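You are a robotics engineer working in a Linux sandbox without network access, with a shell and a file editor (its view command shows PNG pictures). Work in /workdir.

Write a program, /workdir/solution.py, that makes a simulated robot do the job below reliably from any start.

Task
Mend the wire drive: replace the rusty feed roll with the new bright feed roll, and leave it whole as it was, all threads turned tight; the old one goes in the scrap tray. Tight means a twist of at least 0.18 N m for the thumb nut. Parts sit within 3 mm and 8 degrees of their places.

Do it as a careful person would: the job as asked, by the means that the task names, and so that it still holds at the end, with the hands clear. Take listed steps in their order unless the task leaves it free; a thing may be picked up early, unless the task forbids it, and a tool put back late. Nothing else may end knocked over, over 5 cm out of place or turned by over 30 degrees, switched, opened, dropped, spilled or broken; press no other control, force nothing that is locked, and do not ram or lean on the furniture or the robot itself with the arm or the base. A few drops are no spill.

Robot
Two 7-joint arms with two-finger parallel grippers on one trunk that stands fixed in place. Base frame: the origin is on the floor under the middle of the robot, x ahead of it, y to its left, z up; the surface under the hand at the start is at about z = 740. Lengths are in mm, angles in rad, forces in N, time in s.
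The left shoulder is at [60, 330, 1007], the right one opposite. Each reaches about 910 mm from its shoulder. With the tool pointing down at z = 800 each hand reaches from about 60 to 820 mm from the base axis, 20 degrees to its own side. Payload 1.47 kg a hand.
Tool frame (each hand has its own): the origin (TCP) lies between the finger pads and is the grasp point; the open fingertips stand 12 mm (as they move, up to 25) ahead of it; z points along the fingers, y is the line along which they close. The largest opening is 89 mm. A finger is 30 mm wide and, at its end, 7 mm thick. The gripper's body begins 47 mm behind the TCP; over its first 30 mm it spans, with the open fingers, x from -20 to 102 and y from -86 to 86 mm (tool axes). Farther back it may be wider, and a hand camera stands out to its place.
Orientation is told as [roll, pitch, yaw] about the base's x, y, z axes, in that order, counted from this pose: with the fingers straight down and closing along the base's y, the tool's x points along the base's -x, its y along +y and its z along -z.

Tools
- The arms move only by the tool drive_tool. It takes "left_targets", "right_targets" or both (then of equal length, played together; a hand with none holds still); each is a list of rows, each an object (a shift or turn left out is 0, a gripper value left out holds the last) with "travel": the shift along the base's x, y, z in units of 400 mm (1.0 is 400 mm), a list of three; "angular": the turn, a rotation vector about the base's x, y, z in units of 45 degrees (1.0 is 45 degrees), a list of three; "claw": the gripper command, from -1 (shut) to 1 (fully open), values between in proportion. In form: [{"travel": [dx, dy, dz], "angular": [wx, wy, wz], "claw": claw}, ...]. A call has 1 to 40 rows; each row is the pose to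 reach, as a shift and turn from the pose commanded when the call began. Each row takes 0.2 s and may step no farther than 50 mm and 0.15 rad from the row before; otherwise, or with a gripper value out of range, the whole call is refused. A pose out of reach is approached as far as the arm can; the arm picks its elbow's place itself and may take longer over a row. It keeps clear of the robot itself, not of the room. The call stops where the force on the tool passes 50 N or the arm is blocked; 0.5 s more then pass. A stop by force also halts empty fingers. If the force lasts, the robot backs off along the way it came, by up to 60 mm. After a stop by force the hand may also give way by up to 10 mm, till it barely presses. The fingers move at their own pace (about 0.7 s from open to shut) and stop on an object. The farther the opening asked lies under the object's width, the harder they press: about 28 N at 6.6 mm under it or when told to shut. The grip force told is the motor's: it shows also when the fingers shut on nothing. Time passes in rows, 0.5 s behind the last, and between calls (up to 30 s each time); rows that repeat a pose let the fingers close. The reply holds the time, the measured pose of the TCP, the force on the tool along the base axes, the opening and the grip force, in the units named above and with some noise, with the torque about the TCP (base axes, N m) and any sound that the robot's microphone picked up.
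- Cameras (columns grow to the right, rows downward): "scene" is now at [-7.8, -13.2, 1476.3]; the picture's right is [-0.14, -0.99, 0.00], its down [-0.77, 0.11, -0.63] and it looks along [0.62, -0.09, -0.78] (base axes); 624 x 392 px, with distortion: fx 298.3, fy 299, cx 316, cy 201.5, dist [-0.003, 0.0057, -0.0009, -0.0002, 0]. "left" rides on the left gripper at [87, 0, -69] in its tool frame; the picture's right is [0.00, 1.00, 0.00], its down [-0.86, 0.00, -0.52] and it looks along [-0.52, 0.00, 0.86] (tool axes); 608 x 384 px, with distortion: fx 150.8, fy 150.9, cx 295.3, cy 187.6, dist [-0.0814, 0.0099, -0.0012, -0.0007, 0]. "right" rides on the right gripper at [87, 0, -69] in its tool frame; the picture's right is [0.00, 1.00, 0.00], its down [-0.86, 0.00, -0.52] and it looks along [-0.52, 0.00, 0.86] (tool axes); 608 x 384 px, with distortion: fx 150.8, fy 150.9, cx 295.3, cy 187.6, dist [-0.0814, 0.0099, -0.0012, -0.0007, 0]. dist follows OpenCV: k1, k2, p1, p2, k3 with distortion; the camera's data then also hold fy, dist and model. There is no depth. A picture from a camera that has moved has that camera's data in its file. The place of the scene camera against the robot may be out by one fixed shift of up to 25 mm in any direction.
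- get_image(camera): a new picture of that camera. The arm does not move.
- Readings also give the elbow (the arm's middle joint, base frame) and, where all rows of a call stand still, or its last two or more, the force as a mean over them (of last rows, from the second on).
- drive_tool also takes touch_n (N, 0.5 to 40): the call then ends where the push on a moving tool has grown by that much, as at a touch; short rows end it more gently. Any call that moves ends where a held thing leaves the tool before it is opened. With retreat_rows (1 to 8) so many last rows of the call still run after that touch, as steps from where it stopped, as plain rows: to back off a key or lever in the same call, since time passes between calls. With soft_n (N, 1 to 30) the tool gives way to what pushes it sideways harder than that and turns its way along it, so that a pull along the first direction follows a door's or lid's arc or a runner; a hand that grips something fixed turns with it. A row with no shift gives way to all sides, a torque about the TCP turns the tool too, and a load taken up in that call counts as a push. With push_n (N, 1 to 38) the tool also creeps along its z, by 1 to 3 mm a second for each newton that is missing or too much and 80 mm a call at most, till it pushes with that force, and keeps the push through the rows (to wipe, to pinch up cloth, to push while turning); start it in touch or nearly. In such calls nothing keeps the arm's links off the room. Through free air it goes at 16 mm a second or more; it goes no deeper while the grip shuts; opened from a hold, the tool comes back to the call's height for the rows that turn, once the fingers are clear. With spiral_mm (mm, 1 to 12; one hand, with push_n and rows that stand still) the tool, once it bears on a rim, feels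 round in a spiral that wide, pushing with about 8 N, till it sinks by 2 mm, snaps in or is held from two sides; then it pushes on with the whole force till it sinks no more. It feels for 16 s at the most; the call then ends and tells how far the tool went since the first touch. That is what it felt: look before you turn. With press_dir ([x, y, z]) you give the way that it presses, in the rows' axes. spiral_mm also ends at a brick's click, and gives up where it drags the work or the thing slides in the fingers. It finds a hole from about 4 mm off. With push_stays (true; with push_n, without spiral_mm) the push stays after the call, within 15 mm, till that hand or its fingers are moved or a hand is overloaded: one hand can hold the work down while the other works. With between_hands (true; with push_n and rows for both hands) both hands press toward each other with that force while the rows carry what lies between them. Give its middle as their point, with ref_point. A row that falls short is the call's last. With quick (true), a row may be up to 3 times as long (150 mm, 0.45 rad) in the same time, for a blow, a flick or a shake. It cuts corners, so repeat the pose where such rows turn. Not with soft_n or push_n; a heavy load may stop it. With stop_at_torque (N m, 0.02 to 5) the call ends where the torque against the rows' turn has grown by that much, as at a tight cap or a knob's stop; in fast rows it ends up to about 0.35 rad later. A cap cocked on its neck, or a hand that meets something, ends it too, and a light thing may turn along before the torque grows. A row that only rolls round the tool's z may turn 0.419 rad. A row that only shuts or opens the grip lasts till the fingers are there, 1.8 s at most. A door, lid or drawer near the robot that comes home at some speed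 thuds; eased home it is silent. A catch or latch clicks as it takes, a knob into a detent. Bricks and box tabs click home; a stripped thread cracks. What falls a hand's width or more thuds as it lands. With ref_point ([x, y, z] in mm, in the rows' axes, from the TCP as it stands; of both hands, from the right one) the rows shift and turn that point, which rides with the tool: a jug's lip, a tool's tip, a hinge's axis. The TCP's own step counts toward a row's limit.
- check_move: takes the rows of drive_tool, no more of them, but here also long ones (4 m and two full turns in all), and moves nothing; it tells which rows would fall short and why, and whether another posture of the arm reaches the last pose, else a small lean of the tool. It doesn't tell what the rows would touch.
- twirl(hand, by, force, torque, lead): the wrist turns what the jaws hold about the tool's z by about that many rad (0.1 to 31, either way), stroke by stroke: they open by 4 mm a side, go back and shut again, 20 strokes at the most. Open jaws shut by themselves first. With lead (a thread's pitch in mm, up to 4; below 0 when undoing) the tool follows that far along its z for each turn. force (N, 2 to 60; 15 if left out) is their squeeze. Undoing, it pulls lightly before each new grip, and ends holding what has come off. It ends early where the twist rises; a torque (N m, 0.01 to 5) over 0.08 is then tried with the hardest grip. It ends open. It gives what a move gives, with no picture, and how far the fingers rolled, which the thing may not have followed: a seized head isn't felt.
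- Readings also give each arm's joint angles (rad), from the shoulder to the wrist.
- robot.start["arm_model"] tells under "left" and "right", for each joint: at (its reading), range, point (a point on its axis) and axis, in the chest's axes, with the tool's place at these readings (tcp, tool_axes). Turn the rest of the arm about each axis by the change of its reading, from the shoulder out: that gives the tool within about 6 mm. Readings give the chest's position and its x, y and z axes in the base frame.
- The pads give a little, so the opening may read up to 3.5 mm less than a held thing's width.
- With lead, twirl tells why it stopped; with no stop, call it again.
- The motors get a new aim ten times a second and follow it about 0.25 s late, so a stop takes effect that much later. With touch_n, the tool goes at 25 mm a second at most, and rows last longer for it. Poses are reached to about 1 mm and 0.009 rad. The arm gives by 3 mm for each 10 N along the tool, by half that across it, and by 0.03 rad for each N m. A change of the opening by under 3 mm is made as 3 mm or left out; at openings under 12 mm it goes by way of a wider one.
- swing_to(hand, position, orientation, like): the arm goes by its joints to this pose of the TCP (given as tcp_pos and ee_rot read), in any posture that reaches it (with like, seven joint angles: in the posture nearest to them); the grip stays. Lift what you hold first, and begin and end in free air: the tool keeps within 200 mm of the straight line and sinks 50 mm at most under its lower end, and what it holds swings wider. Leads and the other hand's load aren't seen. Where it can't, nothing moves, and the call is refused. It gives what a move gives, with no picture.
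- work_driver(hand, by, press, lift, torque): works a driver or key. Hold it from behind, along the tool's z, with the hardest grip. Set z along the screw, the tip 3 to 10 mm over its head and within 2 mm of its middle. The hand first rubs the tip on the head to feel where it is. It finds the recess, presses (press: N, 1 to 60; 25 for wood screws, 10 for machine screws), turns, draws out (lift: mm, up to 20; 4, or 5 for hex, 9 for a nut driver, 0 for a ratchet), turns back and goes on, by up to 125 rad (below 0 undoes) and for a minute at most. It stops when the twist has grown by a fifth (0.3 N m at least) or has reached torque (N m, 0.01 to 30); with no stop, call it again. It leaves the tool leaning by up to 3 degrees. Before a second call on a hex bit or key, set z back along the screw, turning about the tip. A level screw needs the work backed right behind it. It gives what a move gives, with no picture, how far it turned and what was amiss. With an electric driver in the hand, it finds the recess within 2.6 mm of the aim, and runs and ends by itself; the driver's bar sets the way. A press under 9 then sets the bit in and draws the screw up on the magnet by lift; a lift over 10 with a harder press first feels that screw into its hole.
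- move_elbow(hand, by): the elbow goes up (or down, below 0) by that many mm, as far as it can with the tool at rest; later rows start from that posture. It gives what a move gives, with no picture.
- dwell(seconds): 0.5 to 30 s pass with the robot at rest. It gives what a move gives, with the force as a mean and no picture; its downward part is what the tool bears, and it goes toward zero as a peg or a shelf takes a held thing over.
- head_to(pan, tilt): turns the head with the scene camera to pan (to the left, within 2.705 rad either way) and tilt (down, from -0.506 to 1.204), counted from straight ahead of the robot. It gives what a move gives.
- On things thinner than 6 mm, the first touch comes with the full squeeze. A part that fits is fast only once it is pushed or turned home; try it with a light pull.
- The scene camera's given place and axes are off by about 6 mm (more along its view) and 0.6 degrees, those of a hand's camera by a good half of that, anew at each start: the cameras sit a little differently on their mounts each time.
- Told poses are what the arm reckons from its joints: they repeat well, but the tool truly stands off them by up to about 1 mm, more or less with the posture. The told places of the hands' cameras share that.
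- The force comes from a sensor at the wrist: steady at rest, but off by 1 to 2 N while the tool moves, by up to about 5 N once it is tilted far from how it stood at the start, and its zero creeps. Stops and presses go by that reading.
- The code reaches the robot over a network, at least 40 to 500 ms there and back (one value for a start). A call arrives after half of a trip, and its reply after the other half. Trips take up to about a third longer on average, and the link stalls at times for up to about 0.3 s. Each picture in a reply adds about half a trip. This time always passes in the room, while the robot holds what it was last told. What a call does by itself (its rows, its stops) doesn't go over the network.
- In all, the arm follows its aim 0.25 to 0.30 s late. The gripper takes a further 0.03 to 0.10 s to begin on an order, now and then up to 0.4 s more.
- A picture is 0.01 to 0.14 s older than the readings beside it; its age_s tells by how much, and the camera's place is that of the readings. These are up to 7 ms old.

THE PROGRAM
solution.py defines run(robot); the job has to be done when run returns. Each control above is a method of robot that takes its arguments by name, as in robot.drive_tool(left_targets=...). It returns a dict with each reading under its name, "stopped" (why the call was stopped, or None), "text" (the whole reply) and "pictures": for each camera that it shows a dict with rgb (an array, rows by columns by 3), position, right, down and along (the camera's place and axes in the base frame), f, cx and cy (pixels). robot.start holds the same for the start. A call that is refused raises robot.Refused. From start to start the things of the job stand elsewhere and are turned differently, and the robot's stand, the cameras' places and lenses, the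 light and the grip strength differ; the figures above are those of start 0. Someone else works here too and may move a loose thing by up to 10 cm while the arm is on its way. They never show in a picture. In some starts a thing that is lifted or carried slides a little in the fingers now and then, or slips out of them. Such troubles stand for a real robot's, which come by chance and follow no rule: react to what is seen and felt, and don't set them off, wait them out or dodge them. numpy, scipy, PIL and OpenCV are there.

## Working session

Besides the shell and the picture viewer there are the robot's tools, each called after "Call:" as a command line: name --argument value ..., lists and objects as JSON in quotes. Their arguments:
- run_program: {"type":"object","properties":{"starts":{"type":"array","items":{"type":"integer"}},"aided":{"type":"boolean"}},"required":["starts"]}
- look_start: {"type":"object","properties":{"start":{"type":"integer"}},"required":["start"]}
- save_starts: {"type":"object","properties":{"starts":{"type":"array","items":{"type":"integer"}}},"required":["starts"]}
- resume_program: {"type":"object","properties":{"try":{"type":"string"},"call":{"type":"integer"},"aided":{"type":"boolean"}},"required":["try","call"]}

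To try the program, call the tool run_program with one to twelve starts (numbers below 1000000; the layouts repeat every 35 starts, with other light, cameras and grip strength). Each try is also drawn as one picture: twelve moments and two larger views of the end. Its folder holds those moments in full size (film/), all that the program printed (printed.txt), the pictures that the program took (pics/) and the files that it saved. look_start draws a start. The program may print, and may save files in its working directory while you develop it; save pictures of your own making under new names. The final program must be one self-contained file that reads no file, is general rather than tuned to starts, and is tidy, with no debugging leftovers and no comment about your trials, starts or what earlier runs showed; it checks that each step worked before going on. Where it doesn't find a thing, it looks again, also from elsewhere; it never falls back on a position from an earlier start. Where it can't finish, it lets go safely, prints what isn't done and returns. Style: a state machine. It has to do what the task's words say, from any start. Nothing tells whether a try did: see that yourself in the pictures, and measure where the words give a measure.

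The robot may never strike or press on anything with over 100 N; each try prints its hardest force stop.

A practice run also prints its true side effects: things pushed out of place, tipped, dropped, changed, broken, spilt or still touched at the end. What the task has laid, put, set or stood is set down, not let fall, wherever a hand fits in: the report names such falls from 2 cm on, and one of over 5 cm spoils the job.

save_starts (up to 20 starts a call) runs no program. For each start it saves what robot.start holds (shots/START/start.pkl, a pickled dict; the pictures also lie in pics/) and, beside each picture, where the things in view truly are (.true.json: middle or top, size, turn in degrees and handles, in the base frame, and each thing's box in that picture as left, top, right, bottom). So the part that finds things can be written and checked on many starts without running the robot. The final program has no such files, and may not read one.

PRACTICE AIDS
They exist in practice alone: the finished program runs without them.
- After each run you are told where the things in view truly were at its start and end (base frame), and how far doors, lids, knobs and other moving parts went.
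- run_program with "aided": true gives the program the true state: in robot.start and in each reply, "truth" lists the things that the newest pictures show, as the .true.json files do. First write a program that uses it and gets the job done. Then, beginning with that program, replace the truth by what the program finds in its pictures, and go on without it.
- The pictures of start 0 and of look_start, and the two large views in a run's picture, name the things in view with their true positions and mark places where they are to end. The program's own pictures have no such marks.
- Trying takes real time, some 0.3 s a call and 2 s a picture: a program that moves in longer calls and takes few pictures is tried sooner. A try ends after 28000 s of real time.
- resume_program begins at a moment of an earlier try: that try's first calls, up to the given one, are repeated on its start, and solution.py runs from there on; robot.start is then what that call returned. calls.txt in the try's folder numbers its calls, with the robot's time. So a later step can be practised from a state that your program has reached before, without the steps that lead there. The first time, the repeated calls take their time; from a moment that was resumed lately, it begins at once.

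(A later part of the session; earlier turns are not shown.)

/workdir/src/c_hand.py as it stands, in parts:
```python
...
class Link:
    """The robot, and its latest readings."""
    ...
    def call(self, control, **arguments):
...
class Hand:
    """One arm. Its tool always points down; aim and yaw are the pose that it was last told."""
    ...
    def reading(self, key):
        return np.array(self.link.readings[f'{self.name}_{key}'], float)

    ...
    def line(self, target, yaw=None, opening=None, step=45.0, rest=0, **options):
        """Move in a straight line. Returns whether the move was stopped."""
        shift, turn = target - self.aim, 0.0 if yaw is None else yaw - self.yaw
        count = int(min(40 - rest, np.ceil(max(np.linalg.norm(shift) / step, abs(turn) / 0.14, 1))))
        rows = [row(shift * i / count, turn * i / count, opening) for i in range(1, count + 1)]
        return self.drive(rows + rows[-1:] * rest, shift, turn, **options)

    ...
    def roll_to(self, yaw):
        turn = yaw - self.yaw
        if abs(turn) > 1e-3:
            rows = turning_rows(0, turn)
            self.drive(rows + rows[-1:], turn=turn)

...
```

```bash
cd /workdir && cat > solution.py <<'E'
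import sys; sys.path.insert(0,'/workdir')
import numpy as np, core
np.set_printoptions(precision=2,suppress=True,linewidth=200)
def run(robot):
    link=core.Link(robot); link.call('dwell',seconds=0.5)
    for name in ('left','right'):
        h=core.Hand(link,name); s=h.side
        def say(w):
            t=[l for l in link.readings['text'].split('\n') if 'reach' in l or 'stopped' in l]
            print(w,'t%.0f'%link.readings['clock'],h.position,h.reading('ee_rot'),h.reading('joint angles'),h.reading('elbow'),t)
        h.aim,h.yaw=np.array([330.,320*s,1080]),s*np.pi/2
        link.call('swing_to',hand=name,position=list(h.aim),orientation=[0,0,h.yaw],like=[-2.1,0.94,2.57,2.29,-0.45,1.7,-0.96]); say('park')
        for p in [(560,100,950),(660,-20,920),(522,-56,935),(667,16,920),(602,-60,920),(400,-100,900),(380,100,900),(350,300,900),(420,0,900),(667,16,920),(500,450,900),(660,100,920),(420,280,960),(330,320,1080)]:
            h.line(np.array([p[0],p[1]*s,p[2]],float),rest=1); say('  ')
            if np.linalg.norm(h.position-h.aim)>3: h.aim=h.position
        h.line(np.array([600,100*s,930.]),rest=1); say('roll')
        for y in (0.2,5,0.2,5,0.2,1.57):
            h.roll_to(y*s); say('  r')
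        h.line(np.array([330,320*s,1080.]),rest=1)
E
```

```text
(no output)
```

Call:
run_program --starts '[3]'

```text
start 3: the program ran to its end; ended at 115 s after 47 calls; force stops 0; side effects: none; picture: runs/016_start3/film.png
truly, at the start (base frame, mm): bright feed roll middle [668.0, -17.0, 817.0], turned -90.0 degrees; bright feed roll middle [528.0, -116.0, 747.0], turned -73.0 degrees; axle bridge middle [668.0, -50.0, 841.0], turned -90.0 degrees; thumb nut middle [668.0, -17.0, 853.0], turned -90.0 degrees; thumb nut middle [668.0, -83.0, 853.0], turned -90.0 degrees; finger guard middle [660.0, -50.0, 865.0], turned -90.0 degrees; rusty feed roll middle [668.0, -83.0, 817.0], turned -90.0 degrees; scrap top [638.0, -310.0, 744.0], turned -90.0 degrees
truly, at the end (base frame, mm): bright feed roll middle [668.0, -17.0, 817.0], turned -90.0 degrees; bright feed roll middle [528.0, -116.0, 747.0], turned -73.0 degrees; brass spacer middle [668.0, -83.0, 830.0], turned -90.0 degrees; axle bridge middle [668.0, -50.0, 841.0], turned -90.0 degrees; thumb nut middle [668.0, -17.0, 853.0], turned -90.0 degrees; thumb nut middle [668.0, -83.0, 853.0], turned -90.0 degrees; finger guard middle [660.0, -50.0, 865.0], turned -90.0 degrees; rusty feed roll middle [668.0, -83.0, 817.0], turned -90.0 degrees; scrap top [638.0, -310.0, 744.0], turned -90.0 degrees
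. 1208.] []
   t65 [ 560.  -100.1  950. ] [ 0.   -0.   -1.57] [-1.83 -0.5   2.06  1.71  0.47  1.21 -1.46] [ 146.2 -183.8 1252. ] []
   t67 [659.4  20.6 920.5] [ 0.   -0.   -1.57] [-2.32 -1.07  2.32  0.72  0.69  1.54 -1.26] [ 275.  -156.2 1117.1] []
   t69 [521.7  55.9 934.5] [ 0.   -0.   -1.57] [-1.75 -0.69  2.17  1.47  0.57  1.29 -1.21] [ 140.9 -132.8 1215. ] []
   t71 [667.2 -15.4 920.3] [ 0.   -0.   -1.57] [-2.29 -1.01  2.28  0.87  0.7   1.49 -1.35] [ 266.1 -157.1 1135.1] []
   t72 [601.8  60.4 919.9] [ 0.   -0.   -1.57] [-2.08 -0.92  2.29  1.04  0.65  1.42 -1.23] [ 219.  -127.1 1157. ] []
   t74 [399.7  99.7 899.8] [ 0.   -0.   -1.57] [-1.37 -0.55  2.11  1.8   0.53  1.1  -1.02] [  69.1 -149.1 1243. ] []
   t76 [ 380.  -100.   899.9] [ 0.   -0.   -1.57] [-0.49 -0.34  1.07  2.41  0.37  0.94 -1.24] [  16.1 -254.  1291. ] []
   t78 [ 349.8 -299.8  899.6] [ 0.    0.   -1.57] [-0.47 -0.64  0.56  2.73  0.38  1.   -1.78] [ -50.9 -242.9 1269.1] []
   t80 [420.    0.4 900.6] [ 0.   -0.   -1.57] [-0.34  0.32  1.16  2.06 -0.35  0.98 -0.57] [ 182.  -322.1 1278.8] []
   t83 [667.1 -16.1 920. ] [ 0.   -0.   -1.57] [ 0.15  0.98  0.75  0.88 -0.61  1.47 -0.87] [ 316.1 -255.9 1140. ] []
   t86 [ 499.5 -450.3  899.7] [ 0.    0.   -1.57] [-1.28  0.07  1.03  2.2  -0.07  0.9  -1.78] [ 116.1 -361.9 1298. ] []
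   t89 [ 660.  -100.1  919.9] [ 0.   -0.   -1.57] [-0.14  0.8   0.82  1.24 -0.57  1.33 -0.92] [ 298.1 -325.  1185.1] []
   t91 [ 419.8 -279.9  960.1] [ 0.   -0.   -1.57] [-0.79 -0.53  0.82  2.4   0.41  1.16 -1.79] [   4.  -219.9 1278.1] []
   t93 [ 329.4 -319.7 1079.6] [ 0.    0.   -1.57] [-0.72 -0.84  0.46  2.31  0.34  1.62 -1.95] [ -66.  -189.  1236.9] []
roll t96 [600.2 -99.5 930.1] [ 0.   -0.   -1.57] [-1.98 -0.66  2.13  1.56  0.58  1.25 -1.52] [ 181.  -163.9 1221.8] []
  r t97 [600.4 -99.6 930.1] [ 0.   0.  -0.2] [-2.13 -0.55  2.36  1.57  0.41  1.19 -2.79] [ 189.1 -193.1 1236.9] []
  r t101 [ 600.  -100.   929.9] [-0.   -0.    1.28] [-1.82 -1.04  1.65  1.52  1.04  1.52  1.69] [ 173.9  -95.9 1151.9] []
  r t104 [600.2 -99.8 930.5] [-0.   0.  -0.2] [-2.12 -0.56  2.34  1.57  0.41  1.2  -2.79] [ 188.9 -191.  1237.1] []
  r t107 [599.7 -99.3 930.1] [-0.    0.    1.28] [-1.82 -1.04  1.65  1.52  1.03  1.52  1.7 ] [ 173.8  -96.  1151.9] []
  r t110 [600.4 -99.6 929.8] [-0.   0.  -0.2] [-2.13 -0.55  2.37  1.57  0.4   1.19 -2.79] [ 190.1 -193.  1237.9] []
  r t112 [ 599.5 -100.   930.2] [ 0.   -0.   -1.57] [-1.97 -0.66  2.11  1.56  0.59  1.25 -1.52] [ 180.2 -162.  1221. ] []
```

```bash
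cd /workdir && cat runs/016_start3/printed.txt | head -30
```

```text
park t5 [ 330.   319.8 1080. ] [-0.    0.    1.57] [-2.03  0.98  2.54  2.29 -0.5   1.72 -0.91] [ -11.   540.  1206.2] []
   t8 [560.   99.9 950.1] [ 0.   -0.    1.57] [-1.83 -0.51  2.06  1.71  0.47  1.22 -1.46] [ 146.8  182.9 1251. ] []
   t10 [660.1 -20.2 919.9] [0.   0.   1.57] [-2.34 -1.08  2.32  0.69  0.7   1.56 -1.25] [ 279.   159.2 1114. ] []
   t11 [521.6 -56.  935. ] [0.   0.   1.57] [-1.75 -0.69  2.17  1.47  0.58  1.29 -1.21] [ 141.   131.8 1214.1] []
   t13 [666.9  16.1 920.3] [0.   0.   1.57] [-2.3  -1.01  2.28  0.87  0.7   1.5  -1.35] [ 267.   158.1 1134. ] []
   t14 [601.5 -60.2 919.5] [0.   0.   1.57] [-2.08 -0.93  2.28  1.04  0.66  1.42 -1.23] [ 218.   127.1 1156. ] []
   t17 [ 399.5 -100.2  900. ] [0.   0.   1.57] [-1.86 -0.35  2.72  1.82  0.17  1.   -0.78] [ 122.   197.  1265.9] []
   t19 [380.  100.2 899.9] [0.   0.   1.57] [-1.82  0.21  2.46  2.42 -0.17  0.89 -0.82] [  86.8  357.8 1302. ] []
   t21 [349.5 300.5 900.2] [0.   0.   1.57] [-2.28  0.73  2.41  2.72 -0.53  1.07 -1.03] [ -21.  478. 1252.] []
   t23 [420.1  -0.2 899.4] [0.   0.   1.57] [-1.73 -0.18  2.45  2.08  0.14  0.94 -0.93] [ 108.1  245.1 1287.9] []
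   t26 [667.   16.1 919.7] [0.   0.   1.57] [-2.41 -0.92  2.59  0.89  0.43  1.42 -1.26] [ 271.8  176.1 1147.9] []
   t29 [499.8 450.  899.7] [0.   0.   1.57] [-2.38 -0.07  2.1   2.2   0.08  0.91 -1.9 ] [ 125.9  330.1 1297.1] []
   t31 [659.4  99.8 919.8] [0.   0.   1.57] [-2.38 -0.73  2.52  1.26  0.41  1.28 -1.42] [ 245.   195.1 1197. ] []
   t34 [419.7 279.8 959.5] [0.   0.   1.57] [-2.23  0.46  2.45  2.4  -0.32  1.13 -1.16] [  28.1  426.1 1287. ] []
   t35 [ 329.7  320.4 1079.5] [0.   0.   1.57] [-2.35  0.84  2.68  2.31 -0.34  1.61 -1.12] [ -53.9  479.  1238. ] []
roll t38 [599.9  99.5 929.8] [0.   0.   1.57] [-2.25 -0.5   2.52  1.58  0.3   1.17 -1.36] [ 195.   211.1 1244. ] []
  r t40 [599.7 100.  930.1] [ 0.  -0.   0.2] [-2.35 -0.47  2.65  1.58  0.23  1.15 -2.68] [ 198.   224.  1247.8] []
  r t43 [600.4 100.  930.4] [ 0.   -0.   -1.28] [-1.87 -0.83  1.88  1.54  0.8   1.36  1.8 ] [ 173.9  128.  1194. ] []
  r t46 [600.5 100.  930.4] [ 0.  -0.   0.2] [-2.37 -0.46  2.68  1.58  0.21  1.15 -2.67] [ 200.   226.  1247.9] []
  r t50 [600.3  99.6 929.7] [ 0.    0.   -1.28] [-1.87 -0.83  1.88  1.54  0.8   1.36  1.8 ] [ 174.9  128.1 1193.1] []
  r t53 [600.1 100.  930.2] [ 0.  -0.   0.2] [-2.37 -0.46  2.69  1.58  0.21  1.15 -2.67] [ 199.9  226.  1248. ] []
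  r t55 [600.2  99.9 930.1] [ 0.   -0.    1.57] [-2.2  -0.52  2.46  1.57  0.34  1.18 -1.38] [ 193.1  204.  1242.1] []
park t62 [ 330.  -320.7 1080. ] [ 0.    0.   -1.57] [-2.05  0.97  2.54  2.28 -0.49  1.72 -0.92] [ -13. -537. 1208.] []
   t65 [ 560.  -100.1  950. ] [ 0.   -0.   -1.57] [-1.83 -0.5   2.06  1.71  0.47  1.21 -1.46] [ 146.2 -183.8 1252. ] []
   t67 [659.4  20.6 920.5] [ 0.   -0.   -1.57] [-2.32 -1.07  2.32  0.72  0.69  1.54 -1.26] [ 275.  -156.2 1117.1] []
   t69 [521.7  55.9 934.5] [ 0.   -0.   -1.57] [-1.75 -0.69  2.17  1.47  0.57  1.29 -1.21] [ 140.9 -132.8 1215. ] []
   t71 [667.2 -15.4 920.3] [ 0.   -0.   -1.57] [-2.29 -1.01  2.28  0.87  0.7   1.49 -1.35] [ 266.1 -157.1 1135.1] []
   t72 [601.8  60.4 919.9] [ 0.   -0.   -1.57] [-2.08 -0.92  2.29  1.04  0.65  1.42 -1.23] [ 219.  -127.1 1157. ] []
   t74 [399.7  99.7 899.8] [ 0.   -0.   -1.57] [-1.37 -0.55  2.11  1.8   0.53  1.1  -1.02] [  69.1 -149.1 1243. ] []
   t76 [ 380.  -100.   899.9] [ 0.   -0.   -1.57] [-0.49 -0.34  1.07  2.41  0.37  0.94 -1.24] [  16.1 -254.  1291. ] []
```

```bash
cd /workdir && sed -i 's/like=\[-2.1,0.94,2.57,2.29,-0.45,1.7,-0.96\]/like=[0,-0.6,0,2.3,0,1.5,-1.57] if s>0 else [-0.5,-0.3,0.9,2.3,0,1.5,-1.57]/' solution.py
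```

```text
(no output)
```

Call:
run_program --starts '[3]'

```text
start 3: the program ran to its end; ended at 110 s after 47 calls; force stops 0; side effects: none; picture: runs/017_start3/film.png
truly, at the start (base frame, mm): bright feed roll middle [668.0, -17.0, 817.0], turned -90.0 degrees; bright feed roll middle [528.0, -116.0, 747.0], turned -73.0 degrees; axle bridge middle [668.0, -50.0, 841.0], turned -90.0 degrees; thumb nut middle [668.0, -17.0, 853.0], turned -90.0 degrees; thumb nut middle [668.0, -83.0, 853.0], turned -90.0 degrees; finger guard middle [660.0, -50.0, 865.0], turned -90.0 degrees; rusty feed roll middle [668.0, -83.0, 817.0], turned -90.0 degrees; scrap top [638.0, -310.0, 744.0], turned -90.0 degrees
truly, at the end (base frame, mm): bright feed roll middle [668.0, -17.0, 817.0], turned -90.0 degrees; bright feed roll middle [528.0, -116.0, 747.0], turned -73.0 degrees; brass spacer middle [668.0, -83.0, 830.0], turned -90.0 degrees; axle bridge middle [668.0, -50.0, 841.0], turned -90.0 degrees; thumb nut middle [668.0, -17.0, 853.0], turned -90.0 degrees; thumb nut middle [668.0, -83.0, 853.0], turned -90.0 degrees; finger guard middle [660.0, -50.0, 865.0], turned -90.0 degrees; rusty feed roll middle [668.0, -83.0, 817.0], turned -90.0 degrees; scrap top [638.0, -310.0, 744.0], turned -90.0 degrees
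72.1 -210.  1245.1] []
   t60 [ 559.7 -100.   950.1] [ 0.    0.   -1.57] [-0.44  0.48  1.05  1.72 -0.45  1.2  -0.84] [ 224.1 -356.  1254. ] []
   t62 [660.3  19.6 920.4] [ 0.    0.   -1.57] [ 0.25  1.05  0.77  0.73 -0.65  1.52 -0.84] [ 315.1 -227.1 1120.2] []
   t64 [522.   55.5 934.7] [ 0.    0.   -1.57] [ 0.02  0.67  0.95  1.48 -0.56  1.28 -0.55] [ 266.1 -283.9 1216.8] []
   t66 [667. -16. 920.] [ 0.    0.   -1.57] [ 0.13  0.98  0.78  0.89 -0.62  1.46 -0.86] [ 317.  -258.  1139.8] []
   t67 [601.9  60.2 919.8] [ 0.    0.   -1.57] [ 0.19  0.92  0.84  1.05 -0.64  1.41 -0.67] [ 302.  -244.1 1157.9] []
   t69 [399.5 100.1 900.3] [ 0.    0.   -1.57] [ 0.04  0.55  1.03  1.8  -0.53  1.1  -0.31] [ 234. -279. 1243.] []
   t71 [ 379.8 -100.2  900.3] [ 0.    0.   -1.57] [-1.31  0.43  1.98  2.4  -0.48  0.97 -0.57] [ 133. -416. 1283.] []
   t73 [ 350.  -299.9  900.2] [ 0.    0.   -1.57] [-1.98  0.97  2.18  2.68 -0.79  1.26 -0.8 ] [  10.1 -554.1 1197. ] []
   t76 [420.1   0.4 899.9] [-0.    0.   -1.57] [-0.39  0.36  1.22  2.06 -0.41  0.99 -0.53] [ 190.9 -330.8 1273.9] []
   t78 [667.1 -16.1 919.6] [-0.    0.   -1.57] [ 0.13  0.99  0.79  0.87 -0.64  1.48 -0.86] [ 318.1 -258.  1137. ] []
   t81 [ 499.8 -450.6  900.4] [-0.    0.   -1.57] [-1.55  0.14  1.31  2.2  -0.17  0.92 -1.71] [ 112.1 -383.9 1295. ] []
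   t84 [ 660.1 -100.1  919.6] [-0.    0.   -1.57] [-0.17  0.83  0.88  1.24 -0.62  1.35 -0.89] [ 301.9 -330.1 1180.8] []
   t86 [ 419.7 -279.8  960.4] [ 0.    0.   -1.57] [-0.84 -0.56  0.85  2.39  0.45  1.18 -1.82] [   5.  -211.1 1273.9] []
   t88 [ 330.  -319.9 1079.8] [ 0.    0.   -1.57] [-0.74 -0.84  0.47  2.3   0.35  1.62 -1.97] [ -62.  -184.8 1236.1] []
roll t90 [599.8 -99.8 930.1] [-0.    0.   -1.57] [-1.97 -0.67  2.1   1.56  0.59  1.26 -1.53] [ 181.1 -161.1 1219.9] []
  r t92 [600.2 -99.9 929.8] [ 0.   0.  -0.2] [-2.12 -0.56  2.34  1.57  0.42  1.2  -2.81] [ 189.  -190.8 1237. ] []
  r t96 [ 600.3 -100.3  930.3] [-0.    0.    1.28] [-1.82 -1.04  1.65  1.52  1.04  1.53  1.7 ] [ 174.8  -96.  1151. ] []
  r t99 [599.7 -99.9 930.5] [ 0.  -0.  -0.2] [-2.12 -0.55  2.34  1.57  0.41  1.19 -2.8 ] [ 188.1 -191.1 1237. ] []
  r t102 [599.9 -99.7 930.5] [-0.    0.    1.28] [-1.82 -1.06  1.63  1.51  1.05  1.54  1.69] [ 175.1  -94.  1147.9] []
  r t106 [600.2 -99.9 930.1] [-0.   0.  -0.2] [-2.12 -0.56  2.34  1.57  0.42  1.2  -2.8 ] [ 189.  -191.1 1236.1] []
  r t107 [ 600.2 -100.1  930.2] [-0.    0.   -1.57] [-1.97 -0.68  2.09  1.55  0.61  1.27 -1.53] [ 181.1 -159.1 1219.1] []
```

```bash
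cd /workdir && cat runs/017_start3/printed.txt | head -30
```

```text
park t3 [ 329.9  320.3 1079.7] [ 0.   -0.    1.57] [ 0.03 -0.71  0.    2.32  0.    1.53 -1.53] [ -91.   335.  1263.2] []
   t6 [560.1  99.3 949.3] [ 0.   -0.    1.57] [ 0.19  0.29  0.27  1.73 -0.09  1.13 -1.08] [ 187.8  289.9 1273. ] []
   t8 [659.8 -20.2 919.3] [ 0.   -0.    1.57] [ 0.43  0.97  0.24  0.74 -0.2   1.46 -0.97] [ 300.   205.2 1131. ] []
   t9 [521.5 -55.6 935. ] [ 0.   -0.    1.57] [ 0.45  0.49  0.32  1.5  -0.16  1.18 -0.78] [ 217.   235.8 1242.1] []
   t11 [666.5  16.4 919.7] [ 0.   -0.    1.57] [ 0.36  0.87  0.25  0.9  -0.19  1.38 -1.02] [ 296.   228.1 1156. ] []
   t12 [601.5 -60.5 919.9] [ 0.   -0.    1.57] [ 0.47  0.78  0.27  1.07 -0.2   1.32 -0.85] [ 269.  207. 1179.] []
   t14 [399.5 -99.9 900. ] [ 0.   -0.    1.57] [ 0.57  0.35  0.38  1.82 -0.15  1.01 -0.56] [ 172.1  236.1 1266.1] []
   t16 [380.3 100.3 899.9] [ 0.   -0.    1.57] [ 0.35 -0.17  0.27  2.42  0.06  0.89 -0.99] [  56.   317.1 1304. ] []
   t18 [349.7 300.  900.2] [ 0.   -0.    1.57] [ 0.16 -0.55 -0.06  2.74 -0.04  0.95 -1.43] [ -45.9  351.1 1284.1] []
   t20 [420.3  -0.4 899.5] [ 0.   -0.    1.57] [ 0.43  0.15  0.32  2.07 -0.06  0.93 -0.78] [ 137.   275.9 1289. ] []
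   t23 [667.4  16.1 920.4] [ 0.   -0.    1.57] [ 0.38  0.87  0.21  0.9  -0.16  1.38 -1.03] [ 295.1  225.  1156. ] []
   t26 [499.9 450.  899.5] [ 0.   -0.    1.57] [-0.27  0.04  0.    2.2  -0.    0.9  -1.83] [ 121.   347.  1298.1] []
   t29 [659.7  99.5 919.8] [ 0.   -0.    1.57] [ 0.22  0.66  0.22  1.27 -0.14  1.23 -1.13] [ 272.   271.  1207.9] []
   t31 [420.1 280.4 959.6] [ 0.   -0.    1.57] [-0.   -0.35  0.13  2.41  0.05  1.08 -1.48] [   8.1  323.  1300. ] []
   t33 [ 329.9  320.  1079.8] [-0.   -0.    1.57] [-0.01 -0.71  0.03  2.32  0.02  1.53 -1.56] [ -92.   327.  1262.9] []
roll t36 [599.8 100.1 929.7] [ 0.   -0.    1.57] [ 0.18  0.44  0.28  1.59 -0.13  1.14 -1.08] [ 225.1  286.2 1251. ] []
  r t37 [600.2  99.7 929.5] [ 0.  -0.   0.2] [ 0.    0.47  0.5   1.58 -0.24  1.15 -2.39] [ 233.9  304.  1246.9] []
  r t41 [600.   99.5 930.4] [ 0.01  0.   -1.28] [ 0.58  0.43 -0.22  1.59  0.09  1.13  2.2 ] [ 206.9  246.8 1252. ] []
  r t44 [599.6 100.3 929.8] [ 0.  -0.   0.2] [-0.01  0.47  0.52  1.59 -0.25  1.15 -2.38] [ 233.1  306.1 1248. ] []
  r t47 [599.9 100.1 929.7] [ 0.   -0.   -1.28] [ 0.57  0.43 -0.2   1.59  0.1   1.13  2.2 ] [ 207.9  248.1 1251.9] []
  r t51 [600.3  99.8 930.2] [0.  0.  0.2] [ 0.01  0.47  0.49  1.58 -0.24  1.16 -2.39] [ 234.   303.9 1247. ] []
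  r t52 [599.8  99.8 930. ] [0.   0.   1.57] [ 0.17  0.44  0.28  1.58 -0.13  1.14 -1.09] [ 225.  286. 1251.] []
park t58 [ 329.6 -319.9 1079.8] [-0.01  0.   -1.57] [-0.62 -0.8   0.41  2.31  0.29  1.6  -1.89] [ -72.1 -210.  1245.1] []
   t60 [ 559.7 -100.   950.1] [ 0.    0.   -1.57] [-0.44  0.48  1.05  1.72 -0.45  1.2  -0.84] [ 224.1 -356.  1254. ] []
   t62 [660.3  19.6 920.4] [ 0.    0.   -1.57] [ 0.25  1.05  0.77  0.73 -0.65  1.52 -0.84] [ 315.1 -227.1 1120.2] []
   t64 [522.   55.5 934.7] [ 0.    0.   -1.57] [ 0.02  0.67  0.95  1.48 -0.56  1.28 -0.55] [ 266.1 -283.9 1216.8] []
   t66 [667. -16. 920.] [ 0.    0.   -1.57] [ 0.13  0.98  0.78  0.89 -0.62  1.46 -0.86] [ 317.  -258.  1139.8] []
   t67 [601.9  60.2 919.8] [ 0.    0.   -1.57] [ 0.19  0.92  0.84  1.05 -0.64  1.41 -0.67] [ 302.  -244.1 1157.9] []
   t69 [399.5 100.1 900.3] [ 0.    0.   -1.57] [ 0.04  0.55  1.03  1.8  -0.53  1.1  -0.31] [ 234. -279. 1243.] []
   t71 [ 379.8 -100.2  900.3] [ 0.    0.   -1.57] [-1.31  0.43  1.98  2.4  -0.48  0.97 -0.57] [ 133. -416. 1283.] []
```

```bash
cd /workdir && grep -n -B8 -A3 "left the tool" runs/015_start0/log.txt | cut -c1-330; cat runs/015_start0/printed.txt | head -40; ls runs/015_start0 runs/015_start0/film
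```

```text
114-105 L t230 16r d[0.  0.  1.1] a5.50 -> [617.5, 16.9, 881.4] [0.003, -0.002, -1.298] F [-0.4, -0.2, 0.6] Tz 0.0 w 27.1 j7 2.8 
115-106 L t231  4r d[0.  0.  3.5] a0.00 -> [617.4, 17.1, 885.2] [0.003, -0.002, -1.298] F [-0.5, 0.2, -0.2] Tz 0.0 w 27.1 j7 2.8 
116-107 L t232  1r d[ 0.   0.  -3.5] a0.00 -> [617.7, 16.9, 881.8] [0.003, -0.002, -1.298] F [-0.6, 0.1, 0.3] Tz 0.0 w 27.1 j7 2.8 
117-108 L t233  3r d[0.  0.  9.3] a0.00 touch_n=15 -> [617.4, 16.8, 891.0] [0.003, -0.002, -1.298] F [-0.6, 0.2, 0.6] Tz -0.01 w 27.1 j7 2.7 
118-   felt [array([617.8,  82.9]), array([617.8,  16.8])] drive [617.42  49.7   -0.  ]
119-## LAY right thumb nut
120-109 L t234  2r d[ 0. -0. 13.] a0.00 -> [618.0, 16.8, 904.0] [0.003, -0.002, -1.298] F [-0.6, 0.2, 0.1] Tz 0.01 w 27.1 j7 2.7 
121-110 L t237  9r d[-220.3   93.2    0. ] a-1.02 -> [397.4, 110.1, 904.1] [0.002, -0.002, -2.322] F [-0.8, -0.2, 0.1] Tz 0.01 w 27.1 j7 2.0 
122:111 L t239  7r d[0. 0. 0.] a-2.39 -> [397.9, 110.3, 904.1] [0.004, 0.004, 1.852] F [-0.2, 0.6, 0.5] Tz 0.01 w 0.0 j7 0.1 heard: thud | stopped in row 6 (left hand): the held thing left the tool; the commanded pose is now the measured one
123-!! TROUBLE the right thumb nut has left the fingers
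124-## RECOVER right thumb nut
125-112 L t240  4r d[ 0.  0. 16.] a0.00 touch_n=20 -> [397.5, 110.1, 920.1] [0.004, 0.002, 1.852] F [-0.1, 0.0, 0.5] Tz 0.01 w 0.0 j7 0.1 
--
201-   pose [487.25 139.24   0.  ]
202-## PICK new roll
203-172 L t336  2r d[ -0.8  -0.5 -36. ] a0.00 -> [487.1, 139.5, 786.0] [0.0, 0.0, 1.569] F [-0.4, -0.1, 0.4] Tz 0.01 w 52.5 j7 -1.5 
204-173 L t338  5r d[  0.   0. -19.] a0.00 touch_n=5 -> [487.4, 139.5, 767.0] [0.0, 0.0, 1.569] F [-0.4, 0.3, -0.1] Tz 0.0 w 52.5 j7 -1.6 
205-174 L t339  1r d[0. 0. 0.] a0.00 c0 -> [487.2, 139.5, 767.1] [0.0, 0.001, 1.569] F [-0.5, 0.2, 0.2] Tz 0.0 w 37.0 j7 -1.6 
206-   offset -0.26
207-## SEAT new roll
208-175 L t341  4r d[  0.   0. 135.] a0.00 -> [487.2, 139.6, 902.2] [0.0, 0.001, 1.569] F [-0.1, 0.4, -0.5] Tz 0.0 w 37.0 j7 -1.3 
209:176 L t342  5r d[ 130.1 -122.3    0. ] a-0.00 -> [594.4, 38.9, 901.7] [0.002, 0.0, 1.569] F [-0.7, 0.5, 0.2] Tz -0.01 w 0.0 j7 -1.4 heard: thud | stopped in row 4 (left hand): the held thing left the tool; the commanded pose is now the measured one
210-!! TROUBLE the new roll has left the fingers
211-## RECOVER new roll
212-177 L t344  5r d[ 0.  0. 18.] a0.00 touch_n=20 -> [594.2, 38.9, 919.6] [0.0, 0.001, 1.569] F [-0.1, 0.4, 0.6] Tz 0.0 w 0.0 j7 -1.4 
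213-## FIND new roll
214-178 L t345  4r d[  0.2   0.2 -19. ] a-0.34 c52 -> [594.7, 39.1, 901.1] [0.002, 0.0, 1.229] F [-0.7, 0.2, 0.4] Tz 0.01 w 52.1 j7 -1.7 
215-179 L t347  4r d[0. 0. 0.] a-1.23 -> [594.8, 39.1, 901.0] [0.003, 0.0, -0.004] F [-0.6, 0.4, 0.0] Tz -0.01 w 52.1 j7 -2.8 
216-180 L t348  3r d[  0.   0. -79.] a0.00 c52 -> [596.5, 33.9, 830.8] [-0.011, -0.016, -0.005] F [-1.0, -3.9, 11.2] Tz 0.06 w 53.5 j7 -2.9 
217-181 L t350  2r d[-2.1  5.  -8.8] a0.00 c52 -> [596.2, 34.4, 830.7] [-0.03, -0.028, -0.009] F [-3.0, -5.9, 23.1] Tz -0.13 w 51.5 j7 -2.9 
218:182 L t351  2r d[-1.8  4.5 -8.7] a0.00 c52 -> [597.0, 34.4, 826.5] [-0.031, -0.042, -0.007] F [-2.9, 2.2, 5.9] Tz 0.05 w 54.8 j7 -2.9 stopped in row 2 (left hand): the held thing left the tool; the commanded pose is now the measured one
219:!! TROUBLE the left arm was stopped: stopped in row 2 (left hand): the held thing left the tool; the commanded pose is now the measured one
220-## RECOVER new roll
221-183 L t356 24r d[ 0.   0.  93.5] a0.00 touch_n=20 -> [596.3, 33.8, 918.0] [-0.031, -0.038, -0.007] F [-0.4, 0.2, 0.3] Tz 0.0 w 52.5 j7 -2.8 
222-## FIND new roll
223-184 L t358  4r d[ -2.6   4.5 -98. ] a0.00 c52 -> [595.4, 34.5, 829.1] [-0.047, -0.053, -0.012] F [-1.7, -2.7, 12.6] Tz 0.06 w 56.8 j7 -2.9 
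224:185 L t360  2r d[-1.   4.4 -7.1] a0.00 c52 -> [595.0, 34.2, 832.2] [-0.061, -0.065, -0.019] F [-4.3, 0.6, 7.4] Tz 0.0 w 42.9 j7 -2.9 stopped in row 2 (left hand): the held thing left the tool; the commanded pose is now the measured one
225:!! TROUBLE the left arm was stopped: stopped in row 2 (left hand): the held thing left the tool; the commanded pose is now the measured one
226-## RECOVER new roll
227-186 L t365 23r d[ 0.   0.  88.6] a0.00 touch_n=20 -> [595.6, 35.3, 918.0] [-0.058, -0.061, -0.019] F [-0.6, 0.2, 0.4] Tz 0.0 w 52.5 j7 -2.9 
228-## FIND new roll
229-187 L t367  4r d[ -1.3   5.8 -98. ] a0.00 c52 -> [595.8, 35.7, 830.2] [-0.077, -0.073, -0.021] F [-5.5, -2.4, 16.0] Tz -0.12 w 50.2 j7 -2.9 
230:188 L t369  2r d[-1.4  3.2 -8.2] a0.00 c52 -> [595.5, 32.5, 829.0] [-0.086, -0.089, -0.028] F [-1.5, -1.0, 3.0] Tz 0.03 w 54.5 j7 -2.9 stopped in row 2 (left hand): the held thing left the tool; the commanded pose is now the measured one
231:!! TROUBLE the left arm was stopped: stopped in row 2 (left hand): the held thing left the tool; the commanded pose is now the measured one
232-## RECOVER new roll
233-189 L t374 23r d[ 0.  0. 91.] a0.00 touch_n=20 -> [596.3, 33.8, 919.6] [-0.082, -0.084, -0.024] F [-0.2, 0.0, 0.1] Tz 0.0 w 51.2 j7 -2.9 
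234-## FIND new roll
235-190 L t376  4r d[ -1.1   6.4 -98. ] a0.00 c52 -> [596.5, 36.5, 828.5] [-0.093, -0.098, -0.024] F [-1.9, -2.9, 11.0] Tz 0.08 w 54.5 j7 -3.0 
236-191 L t378  2r d[-2.1  2.4 -6.5] a0.00 c52 -> [595.2, 35.2, 828.5] [-0.107, -0.105, -0.033] F [-5.1, -4.5, 19.8] Tz -0.08 w 51.2 j7 -3.0 
237:192 L t380  2r d[-0.8  3.7 -6.5] a0.00 c52 -> [594.8, 35.2, 829.0] [-0.119, -0.117, -0.037] F [-6.2, 3.2, 8.1] Tz 0.0 w 47.9 j7 -3.0 stopped in row 2 (left hand): the held thing left the tool; the commanded pose is now the measured one
238:!! TROUBLE the left arm was stopped: stopped in row 2 (left hand): the held thing left the tool; the commanded pose is now the measured one
239-## RECOVER new roll
240-193 L t385 23r d[ 0.   0.  91.2] a0.00 touch_n=20 -> [595.5, 35.3, 917.2] [-0.117, -0.117, -0.037] F [-0.4, -0.1, 0.2] Tz 0.0 w 52.5 j7 -2.9 
241-## FINISH new roll
finger guard: to the table, done
left thumb nut: to the table, done
LAY: the right thumb nut has left the fingers
right thumb nut: to the table, done
axle bridge: to the table, done
spacer: to the table, done
rusty roll: to the tray, done
SEAT: the new roll has left the fingers
FIND: the left arm was stopped: stopped in row 2 (left hand): the held thing left the tool; the commanded pose is now the measured one
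FIND: the left arm was stopped: stopped in row 2 (left hand): the held thing left the tool; the commanded pose is now the measured one
FIND: the left arm was stopped: stopped in row 2 (left hand): the held thing left the tool; the commanded pose is now the measured one
FIND: the left arm was stopped: stopped in row 2 (left hand): the held thing left the tool; the commanded pose is now the measured one
Not done: new roll to the drive.
Not done: spacer to the drive.
Not done: axle bridge to the drive.
Not done: right thumb nut to the drive.
Not done: left thumb nut to the drive.
Not done: finger guard to the drive.
runs/015_start0:
calls.txt
film
film.png
log.txt
pics
printed.txt
shots.pkl
solution.py

runs/015_start0/film:
00_0s.png
01_17s.png
02_43s.png
03_59s.png
04_81s.png
05_103s.png
06_133s.png
07_171s.png
08_215s.png
09_256s.png
10_321s.png
11_392s.png
```

View /workdir/runs/015_start0/film.png

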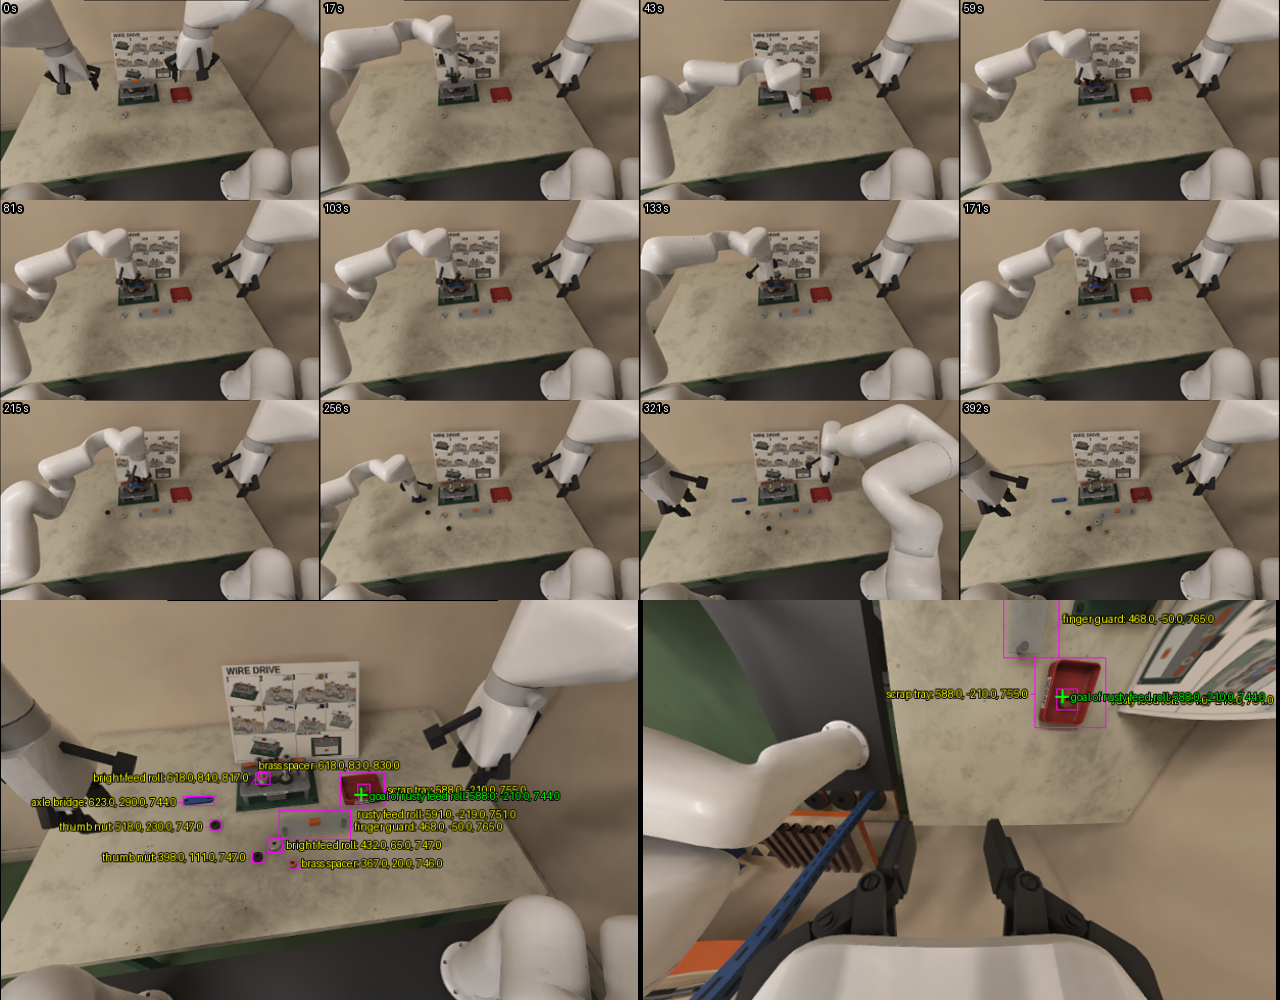

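```bash
cd /workdir && ls runs/015_start0/pics | grep png | tr '\n' ' '; cat show.py; ls v | tr '\n' ' '; python3 - <<'E'
import cv2,numpy as np
d='/workdir/runs/015_start0/pics/'
ims=[cv2.imread(d+n+'_left.png') for n in ('010','013','016','019')]
ims=[cv2.resize(i[20:260,140:460],None,fx=2.4,fy=2.4,interpolation=cv2.INTER_CUBIC) for i in ims]
cv2.imwrite('/workdir/v/m4.png',np.vstack([np.hstack(ims[:2]),np.hstack(ims[2:])]))
E
```

```text
000_left.png 000_right.png 000_scene.png 005_scene.png 010_left.png 012_left.png 016_left.png 019_left.png 023_left.png 188_right.png 195_right.png 199_right.png 208_left.png import sys,glob,cv2,numpy as np
# usage: show.py run out scale cols idx[:x0,y0,x1,y1] ...
run=glob.glob(f'runs/{sys.argv[1]}*')[0]
fs=sorted(glob.glob(run+'/pics/*.png'))
sc=float(sys.argv[3]); cols=int(sys.argv[4]); ims=[]
for a in sys.argv[5:]:
    i,*c=a.split(':')
    f=[f for f in fs if f.split('/')[-1].startswith(i.zfill(3))][0]
    im=cv2.imread(f)
    if c:
        x0,y0,x1,y1=map(int,c[0].split(',')); im=im[y0:y1,x0:x1]
    if 'scene' not in f: im=im[::-1,::-1]
    im=cv2.resize(im,None,fx=sc,fy=sc,interpolation=cv2.INTER_CUBIC)
    cv2.putText(im,i,(5,20),0,.7,(0,255,255),2)
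    ims.append(im)
H=max(i.shape[0] for i in ims); W=max(i.shape[1] for i in ims)
rows=-(-len(ims)//cols); o=np.zeros((H*rows,W*cols,3),np.uint8)
for k,im in enumerate(ims): o[k//cols*H:k//cols*H+im.shape[0],k%cols*W:k%cols*W+im.shape[1]]=im
cv2.imwrite('v/'+sys.argv[2]+'.png',o)
a.png b.png [ WARN:0@0.013] global loadsave.cpp:275 findDecoder imread_('/workdir/runs/015_start0/pics/013_left.png'): can't open/read file: check file path/integrity
Traceback (most recent call last):
  File "<stdin>", line 4, in <module>
TypeError: 'NoneType' object is not subscriptable
```

View /workdir/v/m4.png

```text
The path /workdir/v/m4.png does not exist. Please provide a valid path.
```

```bash
cd /workdir && python3 show.py 015_start0 m4 2.4 2 10:140,20,460,260 12:140,20,460,260 16:140,20,460,260 19:140,20,460,260
```

```text
(no output)
```

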